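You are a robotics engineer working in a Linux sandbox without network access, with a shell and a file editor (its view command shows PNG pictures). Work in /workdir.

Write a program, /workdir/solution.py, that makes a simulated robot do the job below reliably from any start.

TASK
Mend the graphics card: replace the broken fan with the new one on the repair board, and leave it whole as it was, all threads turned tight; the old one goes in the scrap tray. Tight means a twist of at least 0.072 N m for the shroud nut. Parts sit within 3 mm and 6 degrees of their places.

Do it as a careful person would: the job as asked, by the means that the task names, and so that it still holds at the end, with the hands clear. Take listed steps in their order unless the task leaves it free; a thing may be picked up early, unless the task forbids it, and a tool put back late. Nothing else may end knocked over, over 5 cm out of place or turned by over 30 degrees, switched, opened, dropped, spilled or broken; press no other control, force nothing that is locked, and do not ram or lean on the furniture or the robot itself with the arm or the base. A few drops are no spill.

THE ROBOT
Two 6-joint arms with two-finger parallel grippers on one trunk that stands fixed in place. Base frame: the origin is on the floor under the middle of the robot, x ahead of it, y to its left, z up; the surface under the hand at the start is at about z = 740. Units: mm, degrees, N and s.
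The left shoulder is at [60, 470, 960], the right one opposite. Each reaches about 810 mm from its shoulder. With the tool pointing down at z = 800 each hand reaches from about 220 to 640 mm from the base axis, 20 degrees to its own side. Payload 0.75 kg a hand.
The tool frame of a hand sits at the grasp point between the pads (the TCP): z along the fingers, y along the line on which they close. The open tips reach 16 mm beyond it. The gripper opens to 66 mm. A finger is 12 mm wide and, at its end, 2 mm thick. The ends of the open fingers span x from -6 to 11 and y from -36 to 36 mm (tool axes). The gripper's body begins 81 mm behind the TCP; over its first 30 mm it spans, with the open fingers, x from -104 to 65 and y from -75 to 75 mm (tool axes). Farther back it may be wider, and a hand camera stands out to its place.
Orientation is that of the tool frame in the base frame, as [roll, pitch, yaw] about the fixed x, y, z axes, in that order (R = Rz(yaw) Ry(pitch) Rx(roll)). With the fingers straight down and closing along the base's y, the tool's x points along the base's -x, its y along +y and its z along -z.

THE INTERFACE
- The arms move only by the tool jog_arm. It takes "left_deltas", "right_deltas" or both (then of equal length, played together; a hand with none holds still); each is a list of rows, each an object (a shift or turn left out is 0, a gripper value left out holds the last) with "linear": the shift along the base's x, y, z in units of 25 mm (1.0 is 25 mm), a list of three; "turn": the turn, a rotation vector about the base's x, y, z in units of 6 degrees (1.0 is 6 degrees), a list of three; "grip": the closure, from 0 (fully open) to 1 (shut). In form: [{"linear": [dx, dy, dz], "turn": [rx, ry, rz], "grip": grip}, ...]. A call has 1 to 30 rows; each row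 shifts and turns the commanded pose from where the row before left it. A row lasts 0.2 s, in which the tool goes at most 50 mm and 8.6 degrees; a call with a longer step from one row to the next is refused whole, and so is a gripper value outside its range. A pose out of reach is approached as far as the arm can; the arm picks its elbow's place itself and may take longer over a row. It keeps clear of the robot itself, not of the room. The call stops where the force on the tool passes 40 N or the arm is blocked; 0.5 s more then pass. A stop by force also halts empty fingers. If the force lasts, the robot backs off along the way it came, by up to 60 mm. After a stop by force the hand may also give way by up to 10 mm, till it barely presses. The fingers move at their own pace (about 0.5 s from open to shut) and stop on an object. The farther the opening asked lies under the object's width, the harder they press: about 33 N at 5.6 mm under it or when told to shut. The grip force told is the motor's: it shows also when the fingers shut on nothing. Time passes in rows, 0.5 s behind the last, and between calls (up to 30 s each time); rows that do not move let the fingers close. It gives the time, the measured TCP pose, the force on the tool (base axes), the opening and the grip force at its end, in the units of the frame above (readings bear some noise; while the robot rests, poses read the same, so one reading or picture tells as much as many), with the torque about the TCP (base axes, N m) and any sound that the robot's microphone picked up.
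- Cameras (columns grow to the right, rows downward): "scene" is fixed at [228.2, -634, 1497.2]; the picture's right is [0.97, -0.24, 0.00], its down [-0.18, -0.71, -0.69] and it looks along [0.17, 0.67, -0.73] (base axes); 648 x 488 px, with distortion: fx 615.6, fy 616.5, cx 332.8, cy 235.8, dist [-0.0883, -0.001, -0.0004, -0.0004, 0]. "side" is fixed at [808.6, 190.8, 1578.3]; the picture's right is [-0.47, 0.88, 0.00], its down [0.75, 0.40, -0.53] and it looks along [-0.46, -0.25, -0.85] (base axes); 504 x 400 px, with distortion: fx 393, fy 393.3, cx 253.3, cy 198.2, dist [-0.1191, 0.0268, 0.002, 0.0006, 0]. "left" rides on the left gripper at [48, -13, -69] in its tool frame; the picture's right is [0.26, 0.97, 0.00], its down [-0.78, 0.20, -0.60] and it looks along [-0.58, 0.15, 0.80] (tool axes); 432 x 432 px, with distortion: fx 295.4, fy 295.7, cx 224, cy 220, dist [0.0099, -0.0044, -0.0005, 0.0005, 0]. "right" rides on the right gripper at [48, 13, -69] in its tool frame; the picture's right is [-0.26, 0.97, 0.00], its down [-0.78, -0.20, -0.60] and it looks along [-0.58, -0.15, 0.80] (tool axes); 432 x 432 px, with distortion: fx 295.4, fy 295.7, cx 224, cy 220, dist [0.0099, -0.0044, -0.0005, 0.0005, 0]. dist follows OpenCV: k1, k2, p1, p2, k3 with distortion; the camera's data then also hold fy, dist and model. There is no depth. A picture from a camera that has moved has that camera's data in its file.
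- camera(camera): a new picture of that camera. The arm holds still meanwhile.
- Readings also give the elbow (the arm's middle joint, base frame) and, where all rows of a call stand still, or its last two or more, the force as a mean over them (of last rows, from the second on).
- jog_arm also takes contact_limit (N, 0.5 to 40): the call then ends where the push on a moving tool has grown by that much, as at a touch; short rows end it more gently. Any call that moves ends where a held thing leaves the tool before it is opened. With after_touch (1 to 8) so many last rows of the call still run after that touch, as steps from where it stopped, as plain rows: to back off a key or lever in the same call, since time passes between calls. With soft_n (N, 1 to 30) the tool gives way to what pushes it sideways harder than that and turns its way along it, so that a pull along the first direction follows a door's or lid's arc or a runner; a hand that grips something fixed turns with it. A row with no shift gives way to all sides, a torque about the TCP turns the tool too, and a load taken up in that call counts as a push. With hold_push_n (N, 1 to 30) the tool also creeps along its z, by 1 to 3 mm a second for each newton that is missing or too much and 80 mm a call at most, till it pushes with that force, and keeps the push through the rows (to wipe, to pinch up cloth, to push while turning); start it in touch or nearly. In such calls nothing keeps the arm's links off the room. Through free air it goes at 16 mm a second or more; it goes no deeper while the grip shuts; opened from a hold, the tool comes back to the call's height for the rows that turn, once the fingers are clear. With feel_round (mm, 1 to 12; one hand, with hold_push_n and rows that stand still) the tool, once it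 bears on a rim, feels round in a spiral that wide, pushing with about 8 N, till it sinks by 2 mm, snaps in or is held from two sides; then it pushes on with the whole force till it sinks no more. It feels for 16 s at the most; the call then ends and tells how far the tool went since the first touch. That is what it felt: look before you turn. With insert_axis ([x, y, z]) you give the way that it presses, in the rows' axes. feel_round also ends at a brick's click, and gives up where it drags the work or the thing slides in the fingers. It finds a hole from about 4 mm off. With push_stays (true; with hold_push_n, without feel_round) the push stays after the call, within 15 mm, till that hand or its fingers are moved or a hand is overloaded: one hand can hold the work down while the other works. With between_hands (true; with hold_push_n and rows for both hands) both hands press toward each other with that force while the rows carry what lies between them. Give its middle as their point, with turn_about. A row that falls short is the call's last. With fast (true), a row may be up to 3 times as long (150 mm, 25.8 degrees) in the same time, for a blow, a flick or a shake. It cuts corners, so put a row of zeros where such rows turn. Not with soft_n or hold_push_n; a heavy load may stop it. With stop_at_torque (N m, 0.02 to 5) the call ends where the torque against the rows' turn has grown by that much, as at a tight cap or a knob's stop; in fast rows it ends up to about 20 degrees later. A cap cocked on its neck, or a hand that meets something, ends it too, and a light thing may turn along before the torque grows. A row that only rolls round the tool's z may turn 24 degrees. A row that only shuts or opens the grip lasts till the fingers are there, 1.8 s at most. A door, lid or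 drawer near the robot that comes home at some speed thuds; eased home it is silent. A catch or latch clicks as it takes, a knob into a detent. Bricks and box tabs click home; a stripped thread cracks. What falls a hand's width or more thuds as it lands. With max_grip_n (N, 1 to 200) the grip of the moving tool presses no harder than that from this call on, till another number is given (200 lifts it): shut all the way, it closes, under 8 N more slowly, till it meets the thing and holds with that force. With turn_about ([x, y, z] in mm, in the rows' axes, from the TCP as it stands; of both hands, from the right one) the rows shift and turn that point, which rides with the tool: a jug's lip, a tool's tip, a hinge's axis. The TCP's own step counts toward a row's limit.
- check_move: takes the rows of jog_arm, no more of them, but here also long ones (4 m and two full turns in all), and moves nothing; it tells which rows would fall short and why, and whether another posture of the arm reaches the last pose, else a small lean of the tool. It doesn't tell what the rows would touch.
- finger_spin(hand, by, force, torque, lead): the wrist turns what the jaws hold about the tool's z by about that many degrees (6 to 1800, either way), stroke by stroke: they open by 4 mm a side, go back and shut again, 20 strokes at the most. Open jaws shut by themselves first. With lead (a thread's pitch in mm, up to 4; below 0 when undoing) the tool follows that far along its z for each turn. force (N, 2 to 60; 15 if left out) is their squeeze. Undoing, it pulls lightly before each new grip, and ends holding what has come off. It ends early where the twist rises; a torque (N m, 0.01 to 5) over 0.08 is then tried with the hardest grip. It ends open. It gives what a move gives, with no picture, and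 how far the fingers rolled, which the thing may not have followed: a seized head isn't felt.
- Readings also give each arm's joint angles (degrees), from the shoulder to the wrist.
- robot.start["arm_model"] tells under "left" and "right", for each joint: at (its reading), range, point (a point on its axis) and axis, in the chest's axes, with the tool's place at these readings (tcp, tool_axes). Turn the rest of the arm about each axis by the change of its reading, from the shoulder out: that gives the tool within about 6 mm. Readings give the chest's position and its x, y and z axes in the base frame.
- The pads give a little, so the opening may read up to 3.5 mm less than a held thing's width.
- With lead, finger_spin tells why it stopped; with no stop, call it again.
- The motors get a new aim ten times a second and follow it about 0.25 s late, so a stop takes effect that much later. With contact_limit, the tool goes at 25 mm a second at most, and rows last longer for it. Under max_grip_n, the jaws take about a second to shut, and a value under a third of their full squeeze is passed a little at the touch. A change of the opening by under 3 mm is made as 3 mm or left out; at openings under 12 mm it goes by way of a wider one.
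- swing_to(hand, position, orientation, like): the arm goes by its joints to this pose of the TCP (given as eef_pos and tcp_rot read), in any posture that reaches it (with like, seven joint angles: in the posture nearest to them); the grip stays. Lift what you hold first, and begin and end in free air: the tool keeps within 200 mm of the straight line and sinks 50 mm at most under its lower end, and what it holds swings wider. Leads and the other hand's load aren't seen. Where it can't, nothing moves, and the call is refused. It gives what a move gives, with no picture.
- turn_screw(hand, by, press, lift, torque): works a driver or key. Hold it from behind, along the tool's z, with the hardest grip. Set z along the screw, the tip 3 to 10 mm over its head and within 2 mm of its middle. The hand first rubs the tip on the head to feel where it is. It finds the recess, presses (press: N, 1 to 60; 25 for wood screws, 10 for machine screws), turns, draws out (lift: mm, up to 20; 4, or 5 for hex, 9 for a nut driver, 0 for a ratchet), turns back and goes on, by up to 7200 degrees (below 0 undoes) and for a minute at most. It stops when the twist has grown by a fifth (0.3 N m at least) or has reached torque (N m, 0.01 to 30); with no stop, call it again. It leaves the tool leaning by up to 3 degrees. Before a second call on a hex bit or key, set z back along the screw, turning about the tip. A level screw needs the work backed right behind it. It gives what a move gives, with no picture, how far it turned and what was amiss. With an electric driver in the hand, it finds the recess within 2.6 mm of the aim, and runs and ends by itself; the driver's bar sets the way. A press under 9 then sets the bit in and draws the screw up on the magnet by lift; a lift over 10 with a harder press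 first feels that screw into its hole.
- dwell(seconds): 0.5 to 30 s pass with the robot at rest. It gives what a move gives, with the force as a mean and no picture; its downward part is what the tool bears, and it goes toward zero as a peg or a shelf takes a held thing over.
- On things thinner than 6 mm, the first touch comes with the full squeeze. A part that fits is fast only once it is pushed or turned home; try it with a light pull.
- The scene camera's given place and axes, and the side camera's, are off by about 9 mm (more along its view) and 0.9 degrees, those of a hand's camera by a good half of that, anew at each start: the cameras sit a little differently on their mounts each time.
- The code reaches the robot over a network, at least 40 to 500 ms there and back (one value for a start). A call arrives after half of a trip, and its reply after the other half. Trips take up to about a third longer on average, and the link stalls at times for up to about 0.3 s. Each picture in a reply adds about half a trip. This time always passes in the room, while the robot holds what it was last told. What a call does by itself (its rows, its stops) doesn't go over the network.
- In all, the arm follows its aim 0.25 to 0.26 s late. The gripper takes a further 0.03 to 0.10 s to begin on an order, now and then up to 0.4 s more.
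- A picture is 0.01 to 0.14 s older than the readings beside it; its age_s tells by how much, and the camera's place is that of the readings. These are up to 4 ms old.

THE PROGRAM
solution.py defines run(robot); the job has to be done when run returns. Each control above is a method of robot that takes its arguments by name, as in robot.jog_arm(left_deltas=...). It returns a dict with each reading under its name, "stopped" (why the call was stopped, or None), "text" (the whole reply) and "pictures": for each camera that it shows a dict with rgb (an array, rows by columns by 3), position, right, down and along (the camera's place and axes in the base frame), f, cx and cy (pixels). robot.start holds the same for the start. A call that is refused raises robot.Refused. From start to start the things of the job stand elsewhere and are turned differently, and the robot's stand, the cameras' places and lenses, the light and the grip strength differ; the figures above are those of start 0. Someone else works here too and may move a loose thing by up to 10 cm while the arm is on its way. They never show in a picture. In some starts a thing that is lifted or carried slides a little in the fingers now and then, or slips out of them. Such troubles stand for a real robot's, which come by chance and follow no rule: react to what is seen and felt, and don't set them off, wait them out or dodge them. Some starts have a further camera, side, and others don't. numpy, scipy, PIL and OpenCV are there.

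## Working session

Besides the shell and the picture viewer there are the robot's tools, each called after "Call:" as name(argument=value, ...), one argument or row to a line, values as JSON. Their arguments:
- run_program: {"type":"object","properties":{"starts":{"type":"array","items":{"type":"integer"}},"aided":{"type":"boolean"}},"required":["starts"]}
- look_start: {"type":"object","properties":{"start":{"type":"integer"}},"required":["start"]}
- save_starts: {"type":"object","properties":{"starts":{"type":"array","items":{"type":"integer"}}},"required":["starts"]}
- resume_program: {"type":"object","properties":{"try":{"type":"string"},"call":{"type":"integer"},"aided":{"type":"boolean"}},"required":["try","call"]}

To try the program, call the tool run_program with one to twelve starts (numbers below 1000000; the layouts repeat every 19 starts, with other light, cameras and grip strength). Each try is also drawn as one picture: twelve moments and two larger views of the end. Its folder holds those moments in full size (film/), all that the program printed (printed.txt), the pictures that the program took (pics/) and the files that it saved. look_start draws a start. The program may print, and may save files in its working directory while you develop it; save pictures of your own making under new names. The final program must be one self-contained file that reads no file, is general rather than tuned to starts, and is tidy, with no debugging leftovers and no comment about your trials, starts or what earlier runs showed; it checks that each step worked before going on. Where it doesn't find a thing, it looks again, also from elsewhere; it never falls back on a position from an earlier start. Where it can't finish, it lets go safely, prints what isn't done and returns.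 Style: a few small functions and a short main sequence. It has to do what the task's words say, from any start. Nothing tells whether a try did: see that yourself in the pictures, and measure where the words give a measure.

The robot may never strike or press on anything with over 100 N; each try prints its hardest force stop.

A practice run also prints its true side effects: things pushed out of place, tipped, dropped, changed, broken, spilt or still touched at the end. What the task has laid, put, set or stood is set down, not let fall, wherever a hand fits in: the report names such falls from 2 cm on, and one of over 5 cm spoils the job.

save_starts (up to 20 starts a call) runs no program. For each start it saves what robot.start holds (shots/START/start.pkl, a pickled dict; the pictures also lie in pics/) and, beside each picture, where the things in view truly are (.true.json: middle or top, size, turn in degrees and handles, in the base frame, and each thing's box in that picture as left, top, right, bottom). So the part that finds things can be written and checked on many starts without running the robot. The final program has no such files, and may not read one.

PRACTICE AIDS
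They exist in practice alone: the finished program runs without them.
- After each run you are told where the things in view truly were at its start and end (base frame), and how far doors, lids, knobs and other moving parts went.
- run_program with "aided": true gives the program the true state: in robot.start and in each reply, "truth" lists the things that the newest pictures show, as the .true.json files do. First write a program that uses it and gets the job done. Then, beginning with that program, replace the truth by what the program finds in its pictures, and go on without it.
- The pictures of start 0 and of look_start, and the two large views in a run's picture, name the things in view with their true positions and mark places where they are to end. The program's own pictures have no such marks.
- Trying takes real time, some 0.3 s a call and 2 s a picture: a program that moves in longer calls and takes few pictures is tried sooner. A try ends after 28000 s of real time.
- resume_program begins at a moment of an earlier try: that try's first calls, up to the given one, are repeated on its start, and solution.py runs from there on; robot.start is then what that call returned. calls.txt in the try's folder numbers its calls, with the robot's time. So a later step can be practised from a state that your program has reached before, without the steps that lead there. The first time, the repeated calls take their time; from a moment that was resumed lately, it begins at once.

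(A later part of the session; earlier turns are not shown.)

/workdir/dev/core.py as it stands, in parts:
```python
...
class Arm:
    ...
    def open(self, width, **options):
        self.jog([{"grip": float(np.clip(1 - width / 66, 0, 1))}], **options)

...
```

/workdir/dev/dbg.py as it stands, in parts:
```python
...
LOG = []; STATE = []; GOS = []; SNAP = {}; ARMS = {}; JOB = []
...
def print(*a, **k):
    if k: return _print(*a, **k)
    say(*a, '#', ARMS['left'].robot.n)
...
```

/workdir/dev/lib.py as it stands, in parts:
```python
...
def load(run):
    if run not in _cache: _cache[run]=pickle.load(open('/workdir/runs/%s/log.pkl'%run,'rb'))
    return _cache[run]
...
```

```bash
cd /workdir && sed -n 340,681p dev/core.py; cat dev/dbg.py
```

```text
    def refit(self, picture, view, start, spread):
        """Its pose near start, and the share of its outline that the picture shows there."""
        sights = [(picture, lambda x: view @ start @ pose(x[:3], x[3:]), self.shape)]
        guess, spread = np.zeros(6), np.diag(spread) ** 2
        x, _, hits, share = fit(sights, guess, spread, 5)
        if share < self.sure:
            farther = search(sights, guess, spread)
            if farther[2] > 1.15 * hits:
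                x, _, hits, share = farther
        T = start @ pose(x[:3], x[3:])
        samples = sum(len(outline) for _, outline in self.shape(inv(view @ T)[:3, 3]))
        return T, min(share, 2 * hits / samples, picture.weakest(view @ T, self.shape) + 0.2)

    def spot(self, picture, view, level=0):
        """Poses at a level, likeliest first, at which its outline follows the picture's edges."""
        ys, xs = np.mgrid[-420:420, -240:280]
        pixels = picture.project(carry(view, np.c_[xs.ravel(), ys.ravel(), np.full(xs.size, level + self.size[2])]))
        yaws = np.arange(0, self.symmetry, 250 / self.size.max())
        scores = np.zeros((len(yaws),) + xs.shape, np.float32)
        for layer, outline in self.shape(np.array([0, 0, 1e4])):
            plan = cv2.remap(picture.layers[layer], pixels.astype(np.float32).reshape(*xs.shape, 2), None, 1)
            slope = np.array(np.gradient(cv2.GaussianBlur(plan, (0, 0), 1.3))[::-1])
            slope *= picture.shows(pixels).reshape(xs.shape) / (norm(slope, axis=0) + 3)
            for score, yaw in zip(scores, yaws):
                turned = flat(yaw=yaw)
                columns, rows, _ = np.round(carry(turned, outline[:, :3]) + 85).astype(int).T
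                for part, out in zip(slope, carry(turned, outline[:, 6:]).T):
                    kernel = np.zeros((171, 171), np.float32)
                    np.add.at(kernel, (rows, columns), -out)
                    score += cv2.filter2D(part, -1, kernel, borderType=cv2.BORDER_CONSTANT)
        best = scores.max(0) * (xs < BOARD[1, 0] + 35)
        for _ in range(4):
            cell = np.unravel_index(best.argmax(), best.shape)
            yield flat((xs[cell], ys[cell], level), wrapped(yaws[scores[:, cell[0], cell[1]].argmax()], self.symmetry))
            best[np.hypot(xs - xs[cell], ys - ys[cell]) < self.size[0] / 2] = 0


class Card(Thing):
    """The card in its brackets, known by its contacts and by the posts under its studs."""

    size = np.array([82, 190, 49])
    blocks = [(-4, 0, 72, 170, 12), (0, 0, 54, 172, 26)] + [(x, y, 10, 10, 49) for x, y, _ in STUDS] \
        + [(0, y, 82, 25, 16) for y in (-82.5, 82.5)]

    def shape(self, eye):
        contacts = moved(rectangle(2.9, 43.9, 0, 0.5), (-37.2, -2.5, 11.7))
        return [("warm", np.vstack([contacts] + [hexagon(stud + (0, 0, 38.5), 4.68) for stud in STUDS]))]


class Tray(Thing):
    size = np.array([110, 130, 25])

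    def shape(self, eye):
        return [("warm", silhouette(rectangle(55, 65, 25, 8), eye, 25))]


class Shroud(Thing):
    size, sure = np.array([58, 156, 13]), 0.9
    rise = 10.5   # how far above its seat it meets its studs
    grips = [(0, shift) for shift in range(-30, 31, 10)]
    windows = [ring((0, y, 12), 22)[:, :3] for y in (-31, 31)]

    def shape(self, eye):
        outline = np.vstack([rectangle(29.05, 78.1, 13, 4)] + [ring((0, y, 13), 22.85, -1) for y in (-31, 31)])
        return [("red", outline[~facing(outline, eye)])]


class Fan(Thing):
    size, symmetry, sure, rise = np.array([50, 50, 12]), 90, 0.72, 5.5
    grips = [(turn, 0) for turn in range(0, 360, 90)]
    frame, hub = "dark", "pale"

    def shape(self, eye):
        return [(self.frame, silhouette(rectangle(25, 25, 12, 4), eye, 12)),
                ("dark", np.vstack([ring((x, y, 12), 2.15, count=12) for x in (-20, 20) for y in (-20, 20)])),
                (self.hub, ring((0, 0, 11.65), 7.6, count=32))]


class BrokenFan(Fan):
    frame, hub, depth = "drab", "warm", 4


class Nut(Thing):
    size, symmetry, sure, rise, depth, squeeze = np.array([16, 16, 20]), 1, 0.58, 3.5, 8, 200
    grips = [(turn, 0) for turn in range(0, 360, 30)]
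    turns = 0   # by which it has been run down its thread

    def sits(self, T):
        off = gap(T, self.seat)
        return norm(off[:2]) < 4.5 and off[2] < 3

    def shape(self, eye):
        foot = ring((0, 0, 0), 6.35)
        return [("steel", ring((0, 0, 20), 8.16)), ("cool", foot[facing(foot, eye)])]


class ToppledNut(Thing):
    """A nut on its side, with its head towards -y."""

    size, symmetry, sure, depth = np.array([16, 20, 16]), 360, 0.77, 2.5
    grips = [(0, -5), (180, 5), (90, 0), (-90, 0)]
    upright = pose((0, 10, 8), (90, 0, 0))   # the nut's own frame

    def shape(self, eye):
        middle, half = np.degrees(np.arctan2(eye[0], eye[2])) / 2, np.linspace(-1, 1, 5)
        bright = np.vstack([barrel(8.1, -9.85, middle + 80 * half), barrel(6.05, 9.85, middle + 65 * half)])
        return [("steel", moved(bright, (0, 0, 8)))]


# ---------------------------------------------------------------- arms

JOINTS = [0, 1, 3, 4, 5, 6]
FRICTION = np.array([0.13, 0.8, 0.37, 0.14, 0.16, 0.1])   # degrees by which each joint trails its command
SMALLEST = np.array([0.04, 0.08, 0.07, 0.1, 0.1, 0.15])   # degrees below which a joint is left alone
STIFFNESS = np.array([1.0, 2.3, 2.7, 0.6, 1.3, 0.2])      # N m per degree
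ROLL = 165                                                # degrees that the wrist rolls either way
WORK_AREA = np.array([360, 0, 748])                       # the middle of what lies before the robot, base frame
OFFSETS = np.array([1.2, 0.8, 0.8, 2.5, 2.5, 5.0])        # degrees by which each joint's reading may be off
TRUNK = (186, 838)                                        # x and z of the corner of the trunk's foot, with a margin
TIPS = np.array([3.3, 0, 16])                             # the middle between the fingertips, tool frame
BODY = np.array([(-104, 25, -140), (-104, 25, -81), (-45, 75, -81), (45, 75, -81), (65, 25, -81)])
HAND = np.vstack(finger_bodies(66) + [BODY, BODY * (1, -1, 1)])   # the corners of the open hand


class Arm:
    """One arm and its camera. Poses are true poses in the card's frame."""

    def __init__(self, robot, side):
        self.robot, self.side, self.sign = robot, side, 1 if side == "left" else -1
        self.yaw = -90 * self.sign
        self.rest = downward((20, 350 * self.sign, 200), self.yaw)
        model, chest = robot.start["arm_model"][side], np.array(robot.start["chest position"])
        self.at = np.array(model["at"])[JOINTS]
        self.range = np.array(model["range"])[JOINTS]
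        self.points = np.array(model["point"])[JOINTS] + chest
        self.axes = np.array(model["axis"])[JOINTS]
        self.axes /= norm(self.axes, axis=1, keepdims=True)
        self.tcp = pose(model["tcp"] + chest, turn_of(np.array(model["tool_axes"]).T))
        self.errors = np.r_[np.zeros(6), -WORK_AREA, 0]   # joint offsets, then the base's place and yaw
        self.spread = np.diag(np.r_[OFFSETS, 12, 12, 5, 5] ** 2)
        self.friction, self.sag = FRICTION, np.array([0, -1.1, -0.4, 0, 0, 0])
        self.q = self.at
        self.read(robot.start)
        self.command, self.halted = self.reading.copy(), False   # after a halt the command is only roughly known
        self.mount = inv(self.reading) @ Picture(robot.start["pictures"][side]).given
        self.load = self.grasp = None

    def chain(self, q):
        """The tool's pose in the base frame at these joint angles, and its change per degree."""
        T, axes, points = np.eye(4), [], []
        for axis, point, angle in zip(self.axes, self.points, q - self.at):
            axes.append(T[:3, :3] @ axis)
            points.append(carry(T, point))
            joint = pose(point, axis * angle)
            joint[:3, 3] -= joint[:3, :3] @ point
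            T = T @ joint
        T = T @ self.tcp
        return T, np.r_[np.radians(np.cross(axes, T[:3, 3] - points)).T, np.transpose(axes)]

    def solve(self, goal, q):
        """The joint angles, near q, for a pose in the base frame."""
        for _ in range(40):
            T, slope = self.chain(q)
            step = np.linalg.solve(slope.T @ slope + 1e-3 * np.eye(6), slope.T @ gap(goal, T))
            q = (q + step / max(1, np.abs(step).max() / 12)).clip(*self.range.T)
            if np.abs(step).max() < 0.003:
                break
        return q

    def placed(self, errors):
        return flat(errors[6:9], errors[9]) @ self.chain(self.q + errors[:6])[0]

    @property
    def tool(self):
        return self.placed(self.errors)

    @property
    def held(self):
        return self.tool @ self.grasp

    @property
    def view(self):
        return inv(self.tool @ self.mount)

    @property
    def rolled(self):
        """The wrist's roll, clockwise as seen from above."""
        return -self.sign * self.q[5]

    def in_base(self, T):
        return inv(flat(self.errors[6:9], self.errors[9])) @ T

    def anchor(self, T):
        """Makes a flat pose the origin of the arm's frame."""
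        base = inv(T) @ flat(self.errors[6:9], self.errors[9])
        self.errors[6:] = *base[:3, 3], heading(base)

    def angles_for(self, goal, near):
        return self.solve(self.in_base(goal), near + self.errors[:6]) - self.errors[:6]

    def stretch(self, goal):
        """The share of its easy reach that a pose takes; one at the trunk or past the wrist's roll is beyond it."""
        T = self.in_base(goal)
        x, y, z = carry(T, (0, 0, -200)) - self.points[1]
        at_trunk = (carry(T, HAND)[:, ::2] < TRUNK).all(1).any()
        return norm((x, y, z)) / 584 + at_trunk + (abs(wrapped(np.degrees(np.arctan2(y, x)) - heading(T))) > ROLL)

    def read(self, reply):
        self.reply, before = reply, self.q
        turn = Rotation.from_euler("xyz", reply[self.side + "_tcp_rot"], degrees=True)
        self.reading = pose(reply[self.side + "_eef_pos"], turn.as_rotvec(degrees=True))
        self.q = self.solve(self.reading, np.array(reply[self.side + "_joint angles"])[JOINTS])
        self.width = reply[self.side + "_width"]
        self.spread[:6, :6] += np.diag(np.minimum(0.03 + 0.01 * np.abs(self.q - before), 0.15) ** 2)

    def jog(self, rows, **options):
        for first in range(0, len(rows), 30):
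            self.read(self.robot.jog_arm(**{self.side + "_deltas": rows[first:first + 30]}, **options))
            if self.reply["stopped"] or "out of reach" in self.reply["text"]:
                self.command, self.halted = self.chain(self.q + self.sag)[0], True
                break

    def swing(self, goal):
        """A move by the joints, after which the commanded pose is known exactly."""
        q = self.angles_for(goal, self.at * (1, 1, 1, 1, 1, 0)) + self.sag
        self.command, self.halted = self.chain(q)[0], False
        turn = Rotation.from_matrix(self.command[:3, :3]).as_euler("xyz", degrees=True)
        self.read(self.robot.swing_to(hand=self.side, position=list(self.command[:3, 3]), orientation=list(turn),
                                      like=list(np.insert(q, 2, 0))))

    def rows_to(self, q, longest=48):
        """The rows that take the command to these joint angles."""
        goal = self.chain(q)[0]
        step, self.command = gap(goal, self.command), goal
        count = int(max(norm(step[:3]) / longest, norm(step[3:]) / 8.4)) + 1
        return [{"linear": list(step[:3] / 25 / count), "turn": list(step[3:] / 6 / count)} for _ in range(count)]

    def steer(self, goal, step=30, free=True):
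        """One straight move, with each joint's command leading it by what its friction takes."""
        start, q, rows = self.tool, self.q, []
        turn = self.rolled - wrapped(self.rolled - heading(goal) + heading(start))
        count = int(max(norm(gap(goal, start)[:3]) / step, abs(turn) / 7.5, norm(goal[:3, 2] - start[:3, 2]) * 10)) + 1
        for i in range(1, count + 1):
            onward = self.angles_for(between(start, goal, turn, i / count), q)
            way = np.clip((onward - q) * count / SMALLEST, -1, 1)
            if i == 1:
                rows += self.rows_to(q + self.sag + 0.7 * way * self.friction)
            q = onward
            rows += self.rows_to(q + self.sag + way * self.friction)
        self.jog(rows)
        if free and not self.reply["stopped"]:
            short = (q - self.q).clip(-1, 1) * (np.abs(way) == 1)
            self.sag += short * (0.7 if count > 3 else 0.35)
            self.friction = (self.friction + 0.12 * short * way).clip(0.6 * FRICTION, 1.6 * FRICTION)

    def go(self, goal, within, step=30):
        """Steers through free air until the tool is that near its goal."""
        sag, lasting = self.sag.copy(), []
        for attempt in range(14):
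            self.steer(goal, step)
            miss = gap(goal, self.tool)
            lasting = lasting[-2:] + [miss[:3]]
            if self.reply["stopped"] or attempt > 2 and (np.dot(lasting, miss[:3]) > (within + 3) ** 2).all():
                self.sag = sag
                raise Mishap(f"the {self.side} arm was held up")
            if max(norm(miss[:2]), abs(miss[2]) / 2, norm(miss[3:])) < within * (1 + attempt / 8):
                return
        self.sag = sag

    def lean_on(self, force):
        """Leaves the joints where they are, pressing down with this force (pulling, below 0)."""
        torque = np.degrees(self.chain(self.q)[1][2]) / 1000 * -force
        self.jog(self.rows_to(self.q + self.sag + torque / STIFFNESS, 3))

    def roll_to(self, angle, step=23.5, **options):
        """Rolls the wrist, and tells whether a rising twist ended that."""
        turn = angle - self.rolled
        count = int(abs(turn) / step) + 1
        rows = [{"turn": list(self.command[:3, 2] * turn / 6 / count)}] * count
        self.command = self.command @ pose(turn=(0, 0, turn))
        self.jog(rows, **options)
        if self.reply["stopped"] and "torque" not in self.reply["stopped"]:
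            raise Mishap(f"the {self.side} wrist was stopped: {self.reply['stopped']}")
        return bool(self.reply["stopped"])

    def open(self, width, **options):
        self.jog([{"grip": float(np.clip(1 - width / 66, 0, 1))}], **options)

    def unroll(self):
        self.roll_to(wrapped(self.rolled + heading(self.tool) - self.yaw))

    def picture(self):
        """A new picture, from which the load's pose in the hand is corrected; fingers and load are left out of it."""
        picture = Picture(self.robot.camera(camera=self.side)["pictures"][self.side])
        for body in finger_bodies(self.width):
            picture.hide(inv(self.mount), body)
        if self.load:
            slide = self.load.size[0] / 11
            grasp, share = self.load.refit(picture, inv(self.mount), self.grasp, (0.7, slide, slide, 2 * slide, 1, 1.5))
            if share > 0.6 * self.load.sure:
                self.grasp = grasp
            picture.hide(inv(self.mount) @ self.grasp, self.load.corners, self.load.windows)
        return picture

    def calibrate(self):
        """Finds how the camera sits on its mount, from the fingers at two openings."""
        sights, given = [], self.mount
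        for width in (38, 66):
            self.open(width)
            outline = finger_outline(self.width)
            picture = Picture(self.robot.camera(camera=self.side)["pictures"][self.side])
            sights.insert(0, (picture, lambda x: inv(given @ pose(x[:3], x[3:])), lambda eye, o=outline: o))
        x, _, _, share = search(sights, np.zeros(6), np.diag([4, 4, 8, 0.5, 0.5, 0.5]) ** 2)
        self.mount = given @ pose(x[:3], x[3:])
        return share

    def locate(self, picture, marks):
        """Corrects the arm's errors from a picture of things that are fixed in the card's frame."""
        sights = [(picture, lambda x, T=mark.pose: inv(self.placed(x) @ self.mount) @ T, mark.shape) for mark in marks]
        self.spread[6:, 6:] += np.diag([0.3, 0.3, 0.1, 0.15]) ** 2
        result = fit(sights, self.errors, self.spread, 7)
        if result[3] < 0.6:
            result = max(result, search(sights, self.errors, self.spread), key=lambda r: r[2])
        if result[2] > 30 and result[3] > 0.5:
            self.errors, self.spread = result[:2]
            return True
        return False

    def bring(self, goal, within, step=30):
        """Takes the load to a pose."""
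        self.go(goal @ inv(self.grasp), within, step)
        if not self.holds(self.load):
            raise Mishap(f"the {self.load.name} left the fingers")

    def holds(self, thing):
        return abs(self.width - thing.size[0]) < 4.5

    def grip(self, thing, turn=0, shift=0, lean=0):
        """The tool's pose in the frame of a thing that it holds."""
        tips = (0, shift, thing.depth + 4.7 * abs(np.sin(np.radians(lean))))
        return flat(yaw=turn) @ downward(tips, self.yaw, lean) @ pose(-TIPS)


# ======================= DEV ONLY
import pickle, time, traceback, copy
np.set_printoptions(precision=2, suppress=True, linewidth=200)
LOG = []; STATE = []; GOS = []; SNAP = {}; ARMS = {}; JOB = []
VERBOSE = globals().get('VERBOSE', False); RESUME = globals().get('RESUME', None); STOP = globals().get('STOP', 99)
_lines = open('log.txt', 'w')
def note(*a):
    print(*a, file=_lines); _lines.flush()
_print = print
def say(*a):
    _print(*a); note(*a)
class Proxy:
    def __init__(s, robot):
        s._r = robot; s.start = robot.start; s.Refused = robot.Refused; s.n = 0; s.last = robot.start; s.truth = {}; s.t = 0; LOG.append(('start', {}, robot.start))
        s.now = robot.start
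        if RESUME: s.start = pickle.load(open('/workdir/runs/%s/snap.pkl' % RESUME[0], 'rb'))[RESUME[-1]][1]
    def __getattr__(s, name):
        def f(**k):
            r = getattr(s._r, name)(**k); s.n += 1; LOG.append((name, k, r)); s.last = r; s.t = r.get('time') or s.t
            extra = [l[:160] for l in r['text'].split('\n') if not l.startswith(('time', 'left_', 'right_', 'chest', 'taken', 'left joints allow', 'right joints allow', 'stops so far'))]
            if extra and name != 'check_move': note('  #', s.n, name, {a: b for a, b in k.items() if 'deltas' not in a and a not in ('position', 'orientation', 'like')}, extra)
            return r
        return f
_init = Arm.__init__
def init(s, *a, **k):
    _init(s, *a, **k); ARMS[s.side] = s
Arm.__init__ = init
THINGS = {}
_tinit = Thing.__init__
def tinit(s, *a, **k):
    _tinit(s, *a, **k); THINGS[s.name] = s
Thing.__init__ = tinit
def checkpoint(name):
    r = ARMS['left'].robot
    arms = {k: copy.deepcopy({a: (b.name if a == 'load' and b else b) for a, b in A.__dict__.items() if a != 'robot'}) for k, A in ARMS.items()}
    SNAP[name] = (r.n, r.start, arms, JOB[0].arm.side, {k: copy.deepcopy((t.pose, t.seat, t.lost)) for k, t in THINGS.items()})
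    pickle.dump(SNAP, open('snap.pkl', 'wb'))
def restore(run, name):
    n, start, arms, side, things = pickle.load(open('/workdir/runs/%s/snap.pkl' % run, 'rb'))[name]
    robot = ARMS['left'].robot
    robot.n = n; robot.start = start; LOG[0] = ('start', {}, start); LOG.extend([('old', {}, {})] * n)
    for k, d in arms.items():
        A = ARMS[k]; A.__dict__.update(d)
        if A.load: A.load = THINGS[A.load]
    for k, v in things.items(): THINGS[k].pose, THINGS[k].seat, THINGS[k].lost = v
    JOB[0].arm = ARMS[side]
def tr(name):
    name = {'new fan': 'fan', 'good fan': 'fan', 'shroud': 'fan shroud'}.get(name, 'shroud nut' if 'nut' in name else name)
    return [(*[int(v) for v in t['centre']], int(t['yaw']), t['tilt']) for t in ARMS['left'].robot.last.get('truth', []) if t['name'] == name and 'centre' in t]
def six(T): return np.r_[T[:3, 3], turn_of(T)]
def st(A, tag, name=None):
    name = name or (A.load.name if A.load else '')
    note(tag, A.side, '#', A.robot.n, 'load' if A.load else 'tool', six(A.held) if A.load else A.tool[:3, 3], 'roll %.1f' % A.rolled, 'w', A.width, 'z %.1f' % A.reading[2, 3], 'F', A.reply[A.side + '_ft_force'], A.reply[A.side + '_wrist_torque'][2], tr(name))
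_go = Arm.go; MISS = []
def go(s, goal, *a, **k):
    n = s.robot.n; MISS.clear()
    try: r = _go(s, goal, *a, **k)
    except Mishap:
        note('  HELD', goal[:3, 3], a, *[m[:3] for m in MISS]); raise
    if VERBOSE or s.robot.n - n > 7: note('  go', s.side, goal[:3, 3], a, 'calls', s.robot.n - n, 'miss', gap(goal, s.tool), '#', s.robot.n)
    GOS.append((s.robot.n - n, a, k, gap(goal, s.tool), list(MISS), s.robot.n)); return r
Arm.go = go
_steer = Arm.steer
DROP = globals().get('DROP', 0); RNG = []
def steer(s, goal, step=30, free=True):
    if DROP and s.load and free and s.holds(s.load) and 'toppled' not in s.load.name:
        if not RNG: RNG.append(np.random.default_rng(int(abs(s.robot.start['left_eef_pos'][0] * 1000 + s.robot.start['right_eef_pos'][1] * 10)) + globals().get('SEED', 0)))
        if RNG[0].random() < DROP.get(s.load.name.split()[-1], 0) and s.load.name + str(COUNT[0]) not in RNG:
            RNG.append(s.load.name + str(COUNT[0]))
            _steer(s, between(s.tool, goal, wrapped(heading(goal) - heading(s.tool)), RNG[0].random()), step, free)
            at = s.held[:3, 3]; s.open(min(66, s.width + 9)); s.jog([{}, {}]); s.robot.camera(camera=s.side)
            say('DROPPED', s.load.name, 'at', at, tr(s.load.name), '#', s.robot.n)
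            s.width = 66 if s.holds(s.load) else s.width
            raise Mishap('dropped')
    _steer(s, goal, step, free); MISS.append(gap(goal, s.tool))
    if not free: st(s, 'pressed')
Arm.steer = steer
_roll = Arm.roll_to
def roll(s, *a, **k):
    r = _roll(s, *a, **k)
    if s.width < 20: st(s, 'rolled', 'nut')
    return r
Arm.roll_to = roll
_pic = Arm.picture
def pic(s, *a, **k):
    STATE.append(dict(n=s.robot.n + 1, side=s.side, q=s.q.copy(), errors=s.errors.copy(), spread=s.spread.copy(), mount=s.mount.copy(), tool=s.tool, width=s.width, load=s.load and s.load.name, grasp=s.grasp, fits=[], things={k: t.pose for k, t in THINGS.items()}))
    p = _pic(s, *a, **k); p.n = s.robot.n
    if s.load and STATE[-1]['load'] != (STATE[-2]['load'] if len(STATE) > 1 else None): note('  tips', s.load.name, '%.1f' % carry(inv(s.grasp), hand_points(s.width))[:, 2].min(), 'sank', (s.tool - STATE[-2].get('located', STATE[-2]['tool']))[:3, 3] if len(STATE) > 1 else '')
    cv2.imwrite('n%04d.jpg' % p.n, p.rgb[:, :, ::-1].clip(0, 255).astype(np.uint8)); return p
Arm.picture = pic
_fit = fit
LASTFIT = []
def fit(*a, **k):
    r = _fit(*a, **k); LASTFIT.append(r[2:]); return r
_loc = Arm.locate
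def loc(s, p, marks, *a, **k):
    T = s.tool; LASTFIT.clear(); r = _loc(s, p, marks, *a, **k)
    note('  locate', s.side, '#', s.robot.n, r, '%d %.2f' % max(LASTFIT), len(LASTFIT), 'jump', gap(s.tool, T)); STATE[-1]['located'] = s.tool; STATE[-1]['marks'] = [m.name for m in marks]; return r
Arm.locate = loc
_refit = Thing.refit
def refit(s, p, view, start, spread, *a, **k):
    T, share = _refit(s, p, view, start, spread, *a, **k); held = any(A.load is s for A in ARMS.values())
    if share > 0.45 or held or max(spread) != 3 or spread[2] != 3: note('  held ' if held else '  refit', s.name, '#', getattr(p, 'n', ARMS['left'].robot.n), '%.2f' % share, 'by', six(inv(start) @ T), *(() if held else ('at', T[:3, 3])), tr(s.name))
    if STATE: STATE[-1]['fits'].append((s.name, view @ T, share))
    return T, share
Thing.refit = refit
_choose = Job.choose
def choose(s, thing, goals, most):
    r = _choose(s, thing, goals, most); note('  choose', thing.name, most, r and (r[0].side, *r[1:], 'cramped', s.cramped(thing.pose @ r[0].grip(thing, *r[1:]), thing))); return r
Job.choose = choose
_spot = Job.free_spot
def spot(s, thing, *a):
    r = _spot(s, thing, *a); note('  spot', thing.name, r[:2, 3]); return r
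Job.free_spot = spot
_persist = Job.persist
COUNT = [0]
def persist(s, step, *things):
    JOB[:] = [s]; i = COUNT[0]; COUNT[0] += 1
    if RESUME and i < RESUME[1]: return True
    if RESUME and i == RESUME[1]:
        restore(RESUME[0], RESUME[2] if len(RESUME) > 2 else RESUME[1])
        if 'AFTER' in globals(): AFTER(s)
    if i >= STOP: return True
    checkpoint(i); note('STEP', i, step.__name__, *[t.name for t in things], '#', s.robot.n, 't', s.robot.t, 'cpu %.0f' % time.process_time())
    return _persist(s, step, *things)
Job.persist = persist
def print(*a, **k):
    if k: return _print(*a, **k)
    say(*a, '#', ARMS['left'].robot.n)
_run = run
def run(robot):
    t = time.time(); c = time.process_time()
    try: _run(Proxy(robot))
    except Exception: say(traceback.format_exc())
    note('real %.0f cpu %.1f' % (time.time() - t, time.process_time() - c))
    pickle.dump((LOG, STATE), open('log.pkl', 'wb')); pickle.dump(GOS, open('gos.pkl', 'wb'))
```

```bash
cd /workdir && ls runs | tail -60 | tr '\n' ' '; echo; grep -n "rolled\|STEP\|not tight" runs/049_start273/log.txt | tail -45 | cut -c1-230
```

```text
043_start227 043_start228 043_start229 043_start230 043_start231 043_start232 043_start233 043_start234 043_start305 043_start309 044_start231 044_start235 044_start236 044_start237 044_start238 044_start239 044_start240 044_start241 044_start242 044_start243 044_start244 044_start245 045_start237 045_start246 045_start247 045_start248 045_start249 045_start250 045_start251 045_start252 045_start253 045_start254 045_start255 045_start256 046_start251 047_start257 047_start258 047_start259 047_start260 047_start261 047_start262 047_start263 047_start264 047_start265 047_start266 047_start267 047_start268 048_start267 049_start251 049_start269 049_start270 049_start271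 049_start272 049_start273 049_start274 049_start275 049_start276 049_start277 049_start278 049_start279 
27:rolled left # 91 tool [-0.27 69.75 64.89] roll -165.2 w 14.3 z 815.3 F [-1.2, 0.9, 6.6] -0.02 [(393, 141, 802, 116, 0), (393, 3, 799, -90, 0)]
28:rolled left # 98 tool [ 0.05 69.49 65.98] roll -164.2 w 14.3 z 816.4 F [3.6, -3.6, 5.4] -0.08 [(393, 141, 803, 85, 0), (393, 3, 799, -90, 0)]
29:rolled left # 105 tool [ 0.11 70.04 66.46] roll -164.6 w 14.3 z 816.9 F [3.6, -1.3, 4.5] -0.03 [(393, 141, 803, 53, 1), (393, 3, 799, -90, 0)]
30:rolled left # 112 tool [ 0.35 69.43 67.08] roll 44.8 w 14.3 z 817.5 F [-1.5, 1.6, 1.2] 0.04 [(393, 141, 803, 172, 1), (393, 3, 799, -90, 0)]
31:rolled left # 113 tool [ 0.12 69.13 67.05] roll 45.2 w 14.3 z 817.5 F [3.2, -2.0, 1.3] -0.03 [(393, 141, 803, 172, 1), (393, 3, 799, -90, 0)]
52:STEP 3 take_off right nut # 135 t 240.0 cpu 40
55:rolled left # 152 tool [  0.38 -69.15  63.09] roll -164.8 w 14.3 z 814.1 F [-2.0, 3.2, 1.6] -0.02 [(392, 198, 758, 172, 0), (393, 3, 800, -120, 0)]
56:rolled left # 160 tool [ -0.32 -68.84  63.  ] roll -164.6 w 14.3 z 814.0 F [0.1, -0.2, 5.7] -0.01 [(392, 198, 758, 172, 0), (393, 3, 801, -150, 0)]
57:rolled left # 167 tool [  0.12 -69.33  64.9 ] roll -164.8 w 14.3 z 815.9 F [-3.5, 2.9, 0.8] -0.02 [(392, 198, 758, 172, 0), (393, 3, 801, -180, 0)]
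58:rolled left # 174 tool [ -0.37 -68.53  64.43] roll -164.8 w 14.3 z 815.4 F [-7.3, 8.9, 1.0] 0.02 [(392, 198, 758, 172, 0), (393, 3, 802, 150, 0)]
59:rolled left # 181 tool [  0.03 -69.55  67.69] roll -164.9 w 14.3 z 818.7 F [0.7, -1.8, 0.5] -0.02 [(392, 198, 758, 172, 0), (393, 4, 803, 120, 0)]
60:rolled left # 190 tool [  0.16 -69.76  67.93] roll -165.0 w 14.3 z 818.9 F [-0.4, 0.8, 1.3] -0.03 [(392, 198, 758, 172, 0), (393, 3, 803, 90, 0)]
61:rolled left # 197 tool [ -0.29 -68.09  66.63] roll -164.8 w 14.3 z 817.7 F [-4.9, 6.2, 0.7] 0.0 [(392, 198, 758, 172, 0), (392, 4, 804, 60, 1)]
62:rolled left # 204 tool [  0.45 -69.17  68.02] roll 35.4 w 14.0 z 819.0 F [5.1, -6.8, 5.8] -0.03 [(392, 198, 758, 172, 0), (393, 3, 803, -171, 0)]
63:rolled left # 205 tool [  0.16 -68.95  68.13] roll 34.7 w 14.0 z 819.1 F [-6.3, 6.7, 2.0] 0.01 [(392, 198, 758, 172, 0), (393, 3, 803, -170, 0)]
84:STEP 4 take_off shroud # 229 t 398.8 cpu 43
104:STEP 5 scrap broken fan # 257 t 438.8 cpu 46
148:STEP 6 install new fan # 317 t 526.2 cpu 52
180:STEP 7 install shroud # 363 t 604.6 cpu 69
202:STEP 8 install left nut # 398 t 653.4 cpu 71
229:STEP 9 install right nut # 438 t 706.0 cpu 74
256:STEP 10 fasten right nut # 480 t 761.8 cpu 77
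259:rolled left # 495 tool [ -0.93 -68.86  67.89] roll 132.7 w 14.3 z 818.3 F [-3.5, 4.4, 0.2] 0.02 [(393, 141, 803, 170, 0), (393, 3, 803, -105, 0)]
260:rolled left # 504 tool [ -0.69 -68.95  65.85] roll 132.7 w 14.3 z 816.2 F [-7.1, 8.9, 0.4] 0.05 [(393, 141, 803, 170, 0), (393, 3, 802, -43, 0)]
261:rolled left # 512 tool [  0.55 -69.45  66.03] roll 132.9 w 14.6 z 816.3 F [6.1, -8.2, 8.1] -0.02 [(393, 141, 803, 170, 0), (393, 3, 802, 20, 0)]
262:rolled left # 519 tool [ -0.53 -69.28  65.26] roll 132.8 w 14.6 z 815.5 F [-2.6, 3.2, 1.3] 0.03 [(393, 141, 803, 170, 0), (393, 3, 801, 82, 0)]
263:rolled left # 526 tool [ -0.22 -69.27  62.44] roll 132.8 w 14.3 z 812.8 F [3.0, -5.5, 4.0] 0.01 [(393, 141, 803, 170, 0), (393, 3, 801, 146, 0)]
264:rolled left # 535 tool [ -1.23 -69.05  61.22] roll 132.6 w 14.3 z 811.6 F [-2.0, 1.6, 0.8] 0.0 [(388, 141, 810, 172, 2), (393, 3, 801, -47, 2)]
265:rolled left # 545 tool [ -0.8  -68.97  60.68] roll 132.4 w 14.3 z 811.0 F [2.7, -3.7, 4.6] 0.04 [(387, 141, 810, 172, 2), (393, 4, 800, 11, 2)]
267:rolled left # 552 tool [ -0.07 -68.48  61.63] roll 15.4 w 14.3 z 811.9 F [1.4, -2.7, 0.1] -0.2 [(387, 141, 809, 172, 2), (393, 4, 800, -171, 2)]
269:rolled left # 555 tool [  0.01 -68.38  61.61] roll 16.2 w 14.3 z 811.9 F [2.2, -1.9, -0.1] -0.11 [(388, 142, 810, 172, 2), (393, 4, 800, -173, 2)]
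271:STEP 11 fasten left nut # 559 t 924.4 cpu 78
275:rolled left # 578 tool [ 4.65 75.07 65.95] roll 96.4 w 12.5 z 814.0 F [-0.2, 0.5, 0.3] -0.06 [(391, 140, 808, -92, 3), (394, 2, 804, -174, 3)]
276:rolled left # 581 tool [ 3.78 73.71 65.56] roll 125.2 w 12.7 z 813.5 F [-2.6, 1.7, 0.5] 0.03 [(389, 141, 806, -121, 6), (392, 3, 802, -174, 6)]
277:rolled left # 584 tool [ 2.89 71.51 65.36] roll 154.4 w 12.7 z 813.3 F [-0.3, -1.6, -0.3] 0.1 [(388, 141, 806, -151, 6), (391, 3, 803, -174, 6)]
279:the left nut is not tight # 588
282:rolled left # 606 tool [ 5.12 71.89 64.43] roll 132.7 w 14.3 z 815.8 F [5.2, -2.8, 0.7] -0.05 [(392, 141, 803, -86, 0), (393, 3, 800, -175, 0)]
283:rolled left # 613 tool [ 2.92 71.58 65.47] roll 132.1 w 14.6 z 816.7 F [0.3, 0.5, 0.0] 0.05 [(393, 141, 802, -24, 0), (393, 3, 799, -175, 0)]
284:rolled left # 621 tool [ 2.72 71.61 65.08] roll 132.7 w 14.3 z 816.4 F [1.3, -1.4, 0.0] -0.04 [(392, 141, 802, 41, 0), (393, 3, 799, -175, 0)]
285:rolled left # 628 tool [ 3.06 71.41 65.91] roll 132.2 w 14.3 z 817.2 F [-1.5, 1.7, -0.8] 0.06 [(393, 141, 801, 105, 0), (393, 3, 799, -175, 0)]
286:rolled left # 635 tool [ 2.45 71.6  63.82] roll 132.3 w 14.3 z 815.1 F [-0.4, 1.0, -2.0] 0.02 [(393, 141, 800, 167, 0), (393, 3, 799, -175, 0)]
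287:rolled left # 642 tool [ 3.51 71.61 64.68] roll 132.8 w 14.3 z 816.0 F [0.4, -0.4, 0.3] 0.02 [(392, 141, 800, -132, 1), (393, 3, 800, -175, 1)]
289:rolled left # 649 tool [ 1.26 70.88 63.22] roll -102.0 w 14.3 z 814.5 F [-2.1, 2.0, -1.4] -0.2 [(393, 141, 799, 162, 0), (393, 3, 799, -175, 0)]
291:rolled left # 652 tool [ 2.41 71.13 63.38] roll -102.2 w 14.3 z 814.6 F [-0.4, 0.7, -0.7] -0.08 [(393, 141, 799, 162, 0), (393, 3, 799, -175, 0)]
293:STEP 12 withdraw # 656 t 1145.8 cpu 79
```

```bash
cd /workdir && cat > dev/t70.py <<'E'
import pickle,glob,sys,numpy as np
for d in sorted(glob.glob('runs/04[1-9]_start*')):
    try: LOG,STATE=pickle.load(open(d+'/log.pkl','rb'))
    except Exception as e: continue
    mx=0;first=None;zs=[]
    for i,(n,k,r) in enumerate(LOG):
        for t in (r.get('truth') or []):
            if 'card' in t['name'] and 'centre' in t:
                zs.append(t['centre'][2])
                if t['tilt']>mx: mx=t['tilt']
                if t['tilt']>=1 and first is None: first=i
    if zs: print(d,len(LOG),'max tilt',mx,'first',first,'z',min(zs),max(zs))
E
time python3 dev/t70.py
```

```text
runs/043_start225 616 max tilt 0 first None z 777.0 873.0
runs/043_start226 741 max tilt 1 first 488 z 777.0 873.0
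runs/043_start227 692 max tilt 1 first 192 z 777.0 873.0
runs/043_start228 669 max tilt 0 first None z 777.0 873.0
runs/043_start229 629 max tilt 1 first 443 z 777.0 873.0
runs/043_start230 651 max tilt 0 first None z 777.0 873.0
runs/043_start231 981 max tilt 0 first None z 777.0 873.0
runs/043_start232 648 max tilt 1 first 620 z 777.0 873.0
runs/043_start233 633 max tilt 1 first 423 z 777.0 873.0
runs/043_start234 650 max tilt 0 first None z 777.0 873.0
runs/043_start305 607 max tilt 0 first None z 777.0 873.0
runs/043_start309 628 max tilt 1 first 472 z 777.0 873.0
runs/044_start231 634 max tilt 1 first 110 z 777.0 873.0
runs/044_start235 728 max tilt 1 first 499 z 777.0 873.0
runs/044_start236 618 max tilt 1 first 488 z 777.0 873.0
runs/044_start237 746 max tilt 0 first None z 777.0 873.0
runs/044_start238 623 max tilt 1 first 596 z 777.0 873.0
runs/044_start239 619 max tilt 1 first 203 z 777.0 873.0
runs/044_start240 645 max tilt 0 first None z 777.0 873.0
runs/044_start241 616 max tilt 0 first None z 777.0 873.0
runs/044_start242 606 max tilt 0 first None z 777.0 873.0
runs/044_start243 605 max tilt 0 first None z 777.0 873.0
runs/044_start244 626 max tilt 0 first None z 777.0 873.0
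runs/044_start245 730 max tilt 1 first 115 z 777.0 873.0
runs/045_start237 634 max tilt 1 first 78 z 777.0 873.0
runs/045_start246 660 max tilt 1 first 497 z 777.0 873.0
runs/045_start247 631 max tilt 0 first None z 777.0 873.0
runs/045_start248 647 max tilt 1 first 490 z 777.0 873.0
runs/045_start249 618 max tilt 0 first None z 777.0 873.0
runs/045_start250 664 max tilt 1 first 475 z 777.0 873.0
runs/045_start251 529 max tilt 0 first None z 777.0 873.0
runs/045_start252 678 max tilt 1 first 388 z 777.0 873.0
runs/045_start253 596 max tilt 0 first None z 777.0 873.0
runs/045_start254 643 max tilt 1 first 594 z 777.0 873.0
runs/045_start255 598 max tilt 0 first None z 777.0 873.0
runs/045_start256 615 max tilt 0 first None z 777.0 873.0
runs/046_start251 444 max tilt 1 first 360 z 777.0 873.0
runs/047_start257 637 max tilt 0 first None z 777.0 873.0
runs/047_start258 732 max tilt 1 first 560 z 777.0 873.0
runs/047_start259 833 max tilt 0 first None z 777.0 873.0
runs/047_start260 683 max tilt 0 first None z 777.0 873.0
runs/047_start261 756 max tilt 1 first 510 z 777.0 873.0
runs/047_start262 485 max tilt 0 first None z 777.0 873.0
runs/047_start263 629 max tilt 0 first None z 777.0 873.0
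runs/047_start264 821 max tilt 0 first None z 777.0 873.0
runs/047_start265 857 max tilt 1 first 224 z 777.0 873.0
runs/047_start266 655 max tilt 1 first 482 z 777.0 873.0
runs/047_start267 773 max tilt 0 first None z 777.0 873.0
runs/047_start268 438 max tilt 0 first None z 777.0 873.0
runs/048_start267 680 max tilt 0 first None z 777.0 873.0
runs/049_start251 648 max tilt 1 first 527 z 777.0 873.0
runs/049_start269 625 max tilt 1 first 416 z 777.0 873.0
runs/049_start270 630 max tilt 1 first 548 z 777.0 873.0
runs/049_start271 637 max tilt 0 first None z 777.0 873.0
runs/049_start272 614 max tilt 0 first None z 777.0 873.0
runs/049_start273 658 max tilt 6 first 179 z 777.0 873.0
runs/049_start274 658 max tilt 0 first None z 777.0 873.0
runs/049_start275 652 max tilt 0 first None z 777.0 873.0
runs/049_start276 618 max tilt 0 first None z 777.0 873.0
runs/049_start277 621 max tilt 0 first None z 777.0 873.0
runs/049_start278 627 max tilt 1 first 497 z 777.0 873.0
runs/049_start279 658 max tilt 0 first None z 777.0 873.0
real	0m7.808s
user	0m5.004s
sys	0m2.455s
```

```bash
cd /workdir && cat > dev/t71.py <<'E'
import pickle,glob,sys,numpy as np
np.set_printoptions(precision=2,suppress=True,linewidth=220)
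LOG,STATE=pickle.load(open('runs/'+sys.argv[1]+'/log.pkl','rb'))
side=sys.argv[4] if len(sys.argv)>4 else 'left'
for i in range(int(sys.argv[2]),int(sys.argv[3])):
    n,k,r=LOG[i]
    rows=k.get(side+'_deltas',[])
    lin=sum(np.array(x.get('linear',[0,0,0])) for x in rows)*25 if rows else None
    tu=sum(np.array(x.get('turn',[0,0,0])) for x in rows)*6 if rows else None
    g=[round(x['grip'],2) for x in rows if 'grip' in x]
    T=[(t['name'][:6],t['centre'],t['tilt']) for t in r.get('truth',[]) if 'centre' in t and (t['name'] in('graphics card','shroud nut'))]
    print(i,n[:3],len(rows),lin,tu,g,'->',r[side+'_eef_pos'],r[side+'_width'],r[side+'_ft_force'],T)
E
python3 dev/t71.py 049_start273 519 560
```

```text
519 jog 30 [0 0 0] [  -9.2   -21.18 -296.59] [] -> [390.0, 0.9, 815.5] 14.6 [-2.6, 3.2, 1.3] [('shroud', [393.0, 141.0, 803.0], 0), ('shroud', [393.0, 3.0, 801.0], 0), ('graphi', [389.0, 73.0, 777.0], 0)]
520 jog 1 [0 0 0] [0 0 0] [0.58] -> [389.3, 1.7, 815.5] 27.6 [-5.0, 5.6, 1.9] [('shroud', [393.0, 141.0, 803.0], 0), ('shroud', [393.0, 3.0, 801.0], 0), ('graphi', [389.0, 73.0, 777.0], 0)]
521 jog 4 [ 0.62 -2.38  8.78] [-0.85 -0.73 -0.15] [] -> [389.4, 1.9, 813.9] 27.6 [4.1, -5.1, -0.2] [('shroud', [393.0, 141.0, 803.0], 0), ('shroud', [393.0, 3.0, 801.0], 0), ('graphi', [389.0, 73.0, 777.0], 0)]
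522 jog 13 [0 0 0] [  5.47  25.6  296.95] [] -> [389.1, 1.4, 816.0] 27.6 [7.0, -9.3, -1.5] [('shroud', [393.0, 141.0, 803.0], 0), ('shroud', [393.0, 3.0, 801.0], 0), ('graphi', [389.0, 73.0, 777.0], 0)]
523 jog 2 [ 2.15  0.07 -8.62] [ 0.04  0.51 -0.67] [] -> [391.2, 1.1, 813.6] 27.6 [-9.6, 12.1, 1.3] [('shroud', [393.0, 141.0, 803.0], 0), ('shroud', [393.0, 3.0, 801.0], 0), ('graphi', [389.0, 73.0, 777.0], 0)]
524 jog 1 [0 0 0] [0 0 0] [1.0] -> [391.0, 0.6, 813.6] 14.3 [-10.2, 13.1, 2.3] [('shroud', [393.0, 141.0, 803.0], 0), ('shroud', [393.0, 3.0, 801.0], 0), ('graphi', [389.0, 73.0, 777.0], 0)]
525 jog 2 [-2.36  1.61 -2.03] [ 0.42  0.35 -0.23] [] -> [391.0, 0.6, 813.5] 14.3 [-4.8, 6.7, 3.1] [('shroud', [393.0, 141.0, 803.0], 0), ('shroud', [393.0, 3.0, 801.0], 0), ('graphi', [389.0, 73.0, 777.0], 0)]
526 jog 30 [0 0 0] [ -10.22  -23.01 -295.42] [] -> [390.4, 0.9, 812.8] 14.3 [3.0, -5.5, 4.0] [('shroud', [393.0, 141.0, 803.0], 0), ('shroud', [393.0, 3.0, 801.0], 0), ('graphi', [389.0, 73.0, 777.0], 0)]
527 jog 1 [0 0 0] [0 0 0] [0.58] -> [389.0, 2.5, 810.4] 28.3 [-6.2, 8.7, 0.1] [('shroud', [393.0, 141.0, 803.0], 0), ('shroud', [393.0, 3.0, 801.0], 0), ('graphi', [389.0, 73.0, 777.0], 0)]
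528 jog 3 [-0.13 -1.08  6.06] [-0.53 -0.65 -0.11] [] -> [389.3, 2.1, 810.5] 28.3 [6.3, -9.4, -0.6] [('shroud', [393.0, 141.0, 803.0], 0), ('shroud', [393.0, 3.0, 801.0], 0), ('graphi', [389.0, 73.0, 777.0], 0)]
529 jog 13 [0 0 0] [  6.97  25.87 296.74] [] -> [390.7, 1.5, 816.5] 28.3 [3.5, -5.6, 1.5] [('shroud', [389.0, 140.0, 809.0], 2), ('shroud', [394.0, 2.0, 802.0], 2), ('graphi', [387.0, 73.0, 781.0], 2)]
530 jog 2 [-0.02 -0.85 -3.96] [ 0.54  0.16 -0.56] [] -> [391.6, 2.4, 813.5] 28.3 [-9.0, 12.5, 0.6] [('shroud', [389.0, 140.0, 809.0], 2), ('shroud', [394.0, 2.0, 802.0], 2), ('graphi', [387.0, 73.0, 781.0], 2)]
531 jog 2 [ 0.35 -2.7  16.66] [-1.55 -0.81  0.06] [] -> [391.3, 2.5, 814.8] 28.3 [7.1, -8.5, -2.2] [('shroud', [389.0, 140.0, 809.0], 2), ('shroud', [394.0, 2.0, 802.0], 2), ('graphi', [387.0, 73.0, 781.0], 2)]
532 jog 2 [ -1.75   1.25 -16.14] [1.23 1.03 0.05] [] -> [390.3, 1.0, 813.2] 28.3 [-9.3, 12.8, 0.3] [('shroud', [389.0, 140.0, 809.0], 2), ('shroud', [394.0, 2.0, 802.0], 2), ('graphi', [387.0, 73.0, 781.0], 2)]
533 jog 1 [0 0 0] [0 0 0] [1.0] -> [390.5, 0.8, 813.1] 14.3 [-8.8, 12.9, 0.3] [('shroud', [388.0, 140.0, 810.0], 2), ('shroud', [393.0, 2.0, 801.0], 2), ('graphi', [387.0, 73.0, 781.0], 2)]
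534 jog 2 [ 0.54  2.71 -2.33] [ 0.35  0.22 -0.11] [] -> [390.5, 0.8, 813.1] 14.3 [-3.7, 5.9, 2.1] [('shroud', [388.0, 140.0, 810.0], 2), ('shroud', [393.0, 2.0, 801.0], 2), ('graphi', [387.0, 73.0, 781.0], 2)]
535 jog 30 [0 0 0] [ -10.28  -22.77 -296.43] [] -> [389.4, 1.1, 811.6] 14.3 [-2.0, 1.6, 0.8] [('shroud', [388.0, 141.0, 810.0], 2), ('shroud', [393.0, 3.0, 801.0], 2), ('graphi', [386.0, 74.0, 781.0], 2)]
536 jog 1 [0 0 0] [0 0 0] [0.58] -> [389.4, 1.1, 811.6] 28.1 [2.9, -4.0, 1.7] [('shroud', [388.0, 141.0, 810.0], 2), ('shroud', [393.0, 3.0, 801.0], 2), ('graphi', [386.0, 74.0, 781.0], 2)]
537 jog 3 [ 0.73 -2.63  7.8 ] [-0.98 -0.72  0.17] [] -> [389.7, 0.7, 811.5] 28.1 [6.1, -9.1, -0.1] [('shroud', [388.0, 141.0, 810.0], 2), ('shroud', [393.0, 3.0, 801.0], 2), ('graphi', [386.0, 74.0, 781.0], 2)]
538 jog 13 [0 0 0] [  6.49  27.92 296.48] [] -> [388.6, -1.0, 812.9] 28.1 [6.8, -8.9, -0.8] [('shroud', [388.0, 141.0, 810.0], 2), ('shroud', [393.0, 3.0, 801.0], 2), ('graphi', [386.0, 74.0, 781.0], 2)]
539 jog 2 [ 4.05 -0.57  9.73] [-0.42 -0.69 -0.43] [] -> [390.2, -0.3, 815.7] 28.1 [-3.6, 4.7, -3.0] [('shroud', [388.0, 141.0, 810.0], 2), ('shroud', [393.0, 3.0, 801.0], 2), ('graphi', [386.0, 74.0, 781.0], 2)]
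540 jog 2 [-1.55  3.07 -9.17] [0.76 0.49 0.05] [] -> [391.5, 0.6, 815.4] 28.1 [6.0, -8.2, 0.3] [('shroud', [388.0, 141.0, 810.0], 2), ('shroud', [393.0, 3.0, 801.0], 2), ('graphi', [386.0, 74.0, 781.0], 2)]
541 jog 2 [-2.53 -2.44  3.69] [-0.26 -0.27 -0.43] [] -> [390.4, 2.3, 812.8] 28.1 [10.0, -12.8, -1.9] [('shroud', [388.0, 141.0, 810.0], 2), ('shroud', [393.0, 3.0, 801.0], 2), ('graphi', [386.0, 74.0, 781.0], 2)]
542 jog 2 [ -0.01   1.17 -10.32] [0.67 0.82 0.25] [] -> [390.4, 2.0, 812.7] 28.1 [-9.8, 13.2, 0.4] [('shroud', [388.0, 141.0, 810.0], 2), ('shroud', [393.0, 3.0, 801.0], 2), ('graphi', [386.0, 74.0, 781.0], 2)]
543 jog 1 [0 0 0] [0 0 0] [1.0] -> [390.6, 1.8, 812.8] 14.3 [-10.1, 12.2, 0.2] [('shroud', [388.0, 141.0, 809.0], 2), ('shroud', [394.0, 3.0, 801.0], 2), ('graphi', [386.0, 74.0, 781.0], 2)]
544 jog 2 [-0.67  2.3  -2.  ] [0.4  0.32 0.08] [] -> [390.4, 1.5, 812.5] 14.3 [7.4, -10.8, 7.4] [('shroud', [388.0, 141.0, 810.0], 2), ('shroud', [393.0, 3.0, 801.0], 2), ('graphi', [386.0, 74.0, 781.0], 2)]
545 jog 30 [0 0 0] [ -10.2   -21.89 -296.53] [] -> [389.8, 1.2, 811.0] 14.3 [2.7, -3.7, 4.6] [('shroud', [387.0, 141.0, 810.0], 2), ('shroud', [393.0, 4.0, 800.0], 2), ('graphi', [386.0, 74.0, 781.0], 2)]
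546 jog 1 [0 0 0] [0 0 0] [0.58] -> [389.8, 1.3, 811.0] 28.3 [2.0, -2.1, 1.4] [('shroud', [388.0, 141.0, 809.0], 2), ('shroud', [393.0, 4.0, 800.0], 2), ('graphi', [386.0, 74.0, 781.0], 2)]
547 jog 3 [ 1.03 -3.43  7.5 ] [-1.11 -0.81  0.3 ] [] -> [389.6, 1.3, 810.0] 28.3 [3.6, -5.6, 0.0] [('shroud', [388.0, 141.0, 810.0], 2), ('shroud', [393.0, 4.0, 800.0], 2), ('graphi', [386.0, 74.0, 781.0], 2)]
548 jog 13 [0 0 0] [  5.89  27.71 296.27] [] -> [389.3, -0.3, 812.9] 28.3 [4.1, -5.1, -0.4] [('shroud', [388.0, 141.0, 810.0], 2), ('shroud', [393.0, 4.0, 800.0], 2), ('graphi', [386.0, 74.0, 781.0], 2)]
549 jog 2 [ 1.61  2.08 -5.46] [ 0.71  0.31 -0.42] [] -> [391.1, 1.4, 812.8] 28.3 [-6.0, 7.4, 1.4] [('shroud', [388.0, 141.0, 810.0], 2), ('shroud', [393.0, 4.0, 800.0], 2), ('graphi', [386.0, 74.0, 781.0], 2)]
550 jog 1 [0 0 0] [0 0 0] [1.0] -> [390.9, 1.4, 812.8] 14.3 [-5.6, 7.3, 1.5] [('shroud', [388.0, 141.0, 810.0], 2), ('shroud', [393.0, 4.0, 800.0], 2), ('graphi', [386.0, 74.0, 781.0], 2)]
551 jog 2 [-2.58  0.83 -1.79] [0.05 0.26 0.18] [] -> [390.9, 1.3, 812.8] 14.3 [-4.0, 5.2, 1.3] [('shroud', [388.0, 141.0, 810.0], 2), ('shroud', [393.0, 4.0, 800.0], 2), ('graphi', [386.0, 74.0, 781.0], 2)]
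552 jog 30 [0 0 0] [  -9.    -23.76 -296.55] [] -> [390.5, 1.7, 811.9] 14.3 [1.4, -2.7, 0.1] [('shroud', [387.0, 141.0, 809.0], 2), ('shroud', [393.0, 4.0, 800.0], 2), ('graphi', [386.0, 74.0, 781.0], 2)]
553 jog 1 [0 0 0] [0 0 0] [0.67] -> [390.5, 1.7, 811.9] 22.1 [2.5, -3.3, 0.9] [('shroud', [388.0, 142.0, 809.0], 2), ('shroud', [394.0, 4.0, 800.0], 2), ('graphi', [386.0, 74.0, 781.0], 2)]
554 jog 1 [0 0 0] [0 0 0] [1.0] -> [390.6, 1.8, 811.9] 14.3 [0.2, -0.6, 0.2] [('shroud', [388.0, 141.0, 810.0], 2), ('shroud', [393.0, 4.0, 800.0], 2), ('graphi', [386.0, 74.0, 781.0], 2)]
555 jog 16 [0 0 0] [ -0.52  -2.67 -29.88] [] -> [390.6, 1.8, 811.9] 14.3 [2.2, -1.9, -0.1] [('shroud', [388.0, 142.0, 810.0], 2), ('shroud', [393.0, 4.0, 800.0], 2), ('graphi', [386.0, 74.0, 781.0], 2)]
556 jog 1 [0 0 0] [0 0 0] [0.58] -> [390.6, 1.8, 811.9] 28.3 [1.9, -4.4, -0.2] [('shroud', [388.0, 141.0, 810.0], 2), ('shroud', [393.0, 4.0, 800.0], 2), ('graphi', [386.0, 74.0, 781.0], 2)]
557 jog 5 [ 0.69 -1.45 45.2 ] [-0.93 -0.47  0.54] [] -> [389.9, 2.5, 842.0] 28.3 [3.7, -2.6, -4.3] [('shroud', [388.0, 141.0, 810.0], 2), ('shroud', [393.0, 4.0, 800.0], 2), ('graphi', [386.0, 74.0, 781.0], 2)]
558 swi 0 None None [] -> [387.9, 1.5, 845.0] 28.3 [-1.3, 1.6, -3.6] [('shroud', [388.0, 141.0, 810.0], 2), ('shroud', [393.0, 4.0, 800.0], 2), ('graphi', [386.0, 74.0, 781.0], 2)]
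559 jog 1 [0 0 0] [ -0.4   -1.77 -19.49] [] -> [388.1, 0.2, 848.6] 28.3 [4.8, -6.8, -0.9] [('shroud', [388.0, 141.0, 810.0], 2), ('shroud', [393.0, 4.0, 800.0], 2), ('graphi', [386.0, 74.0, 781.0], 2)]
```

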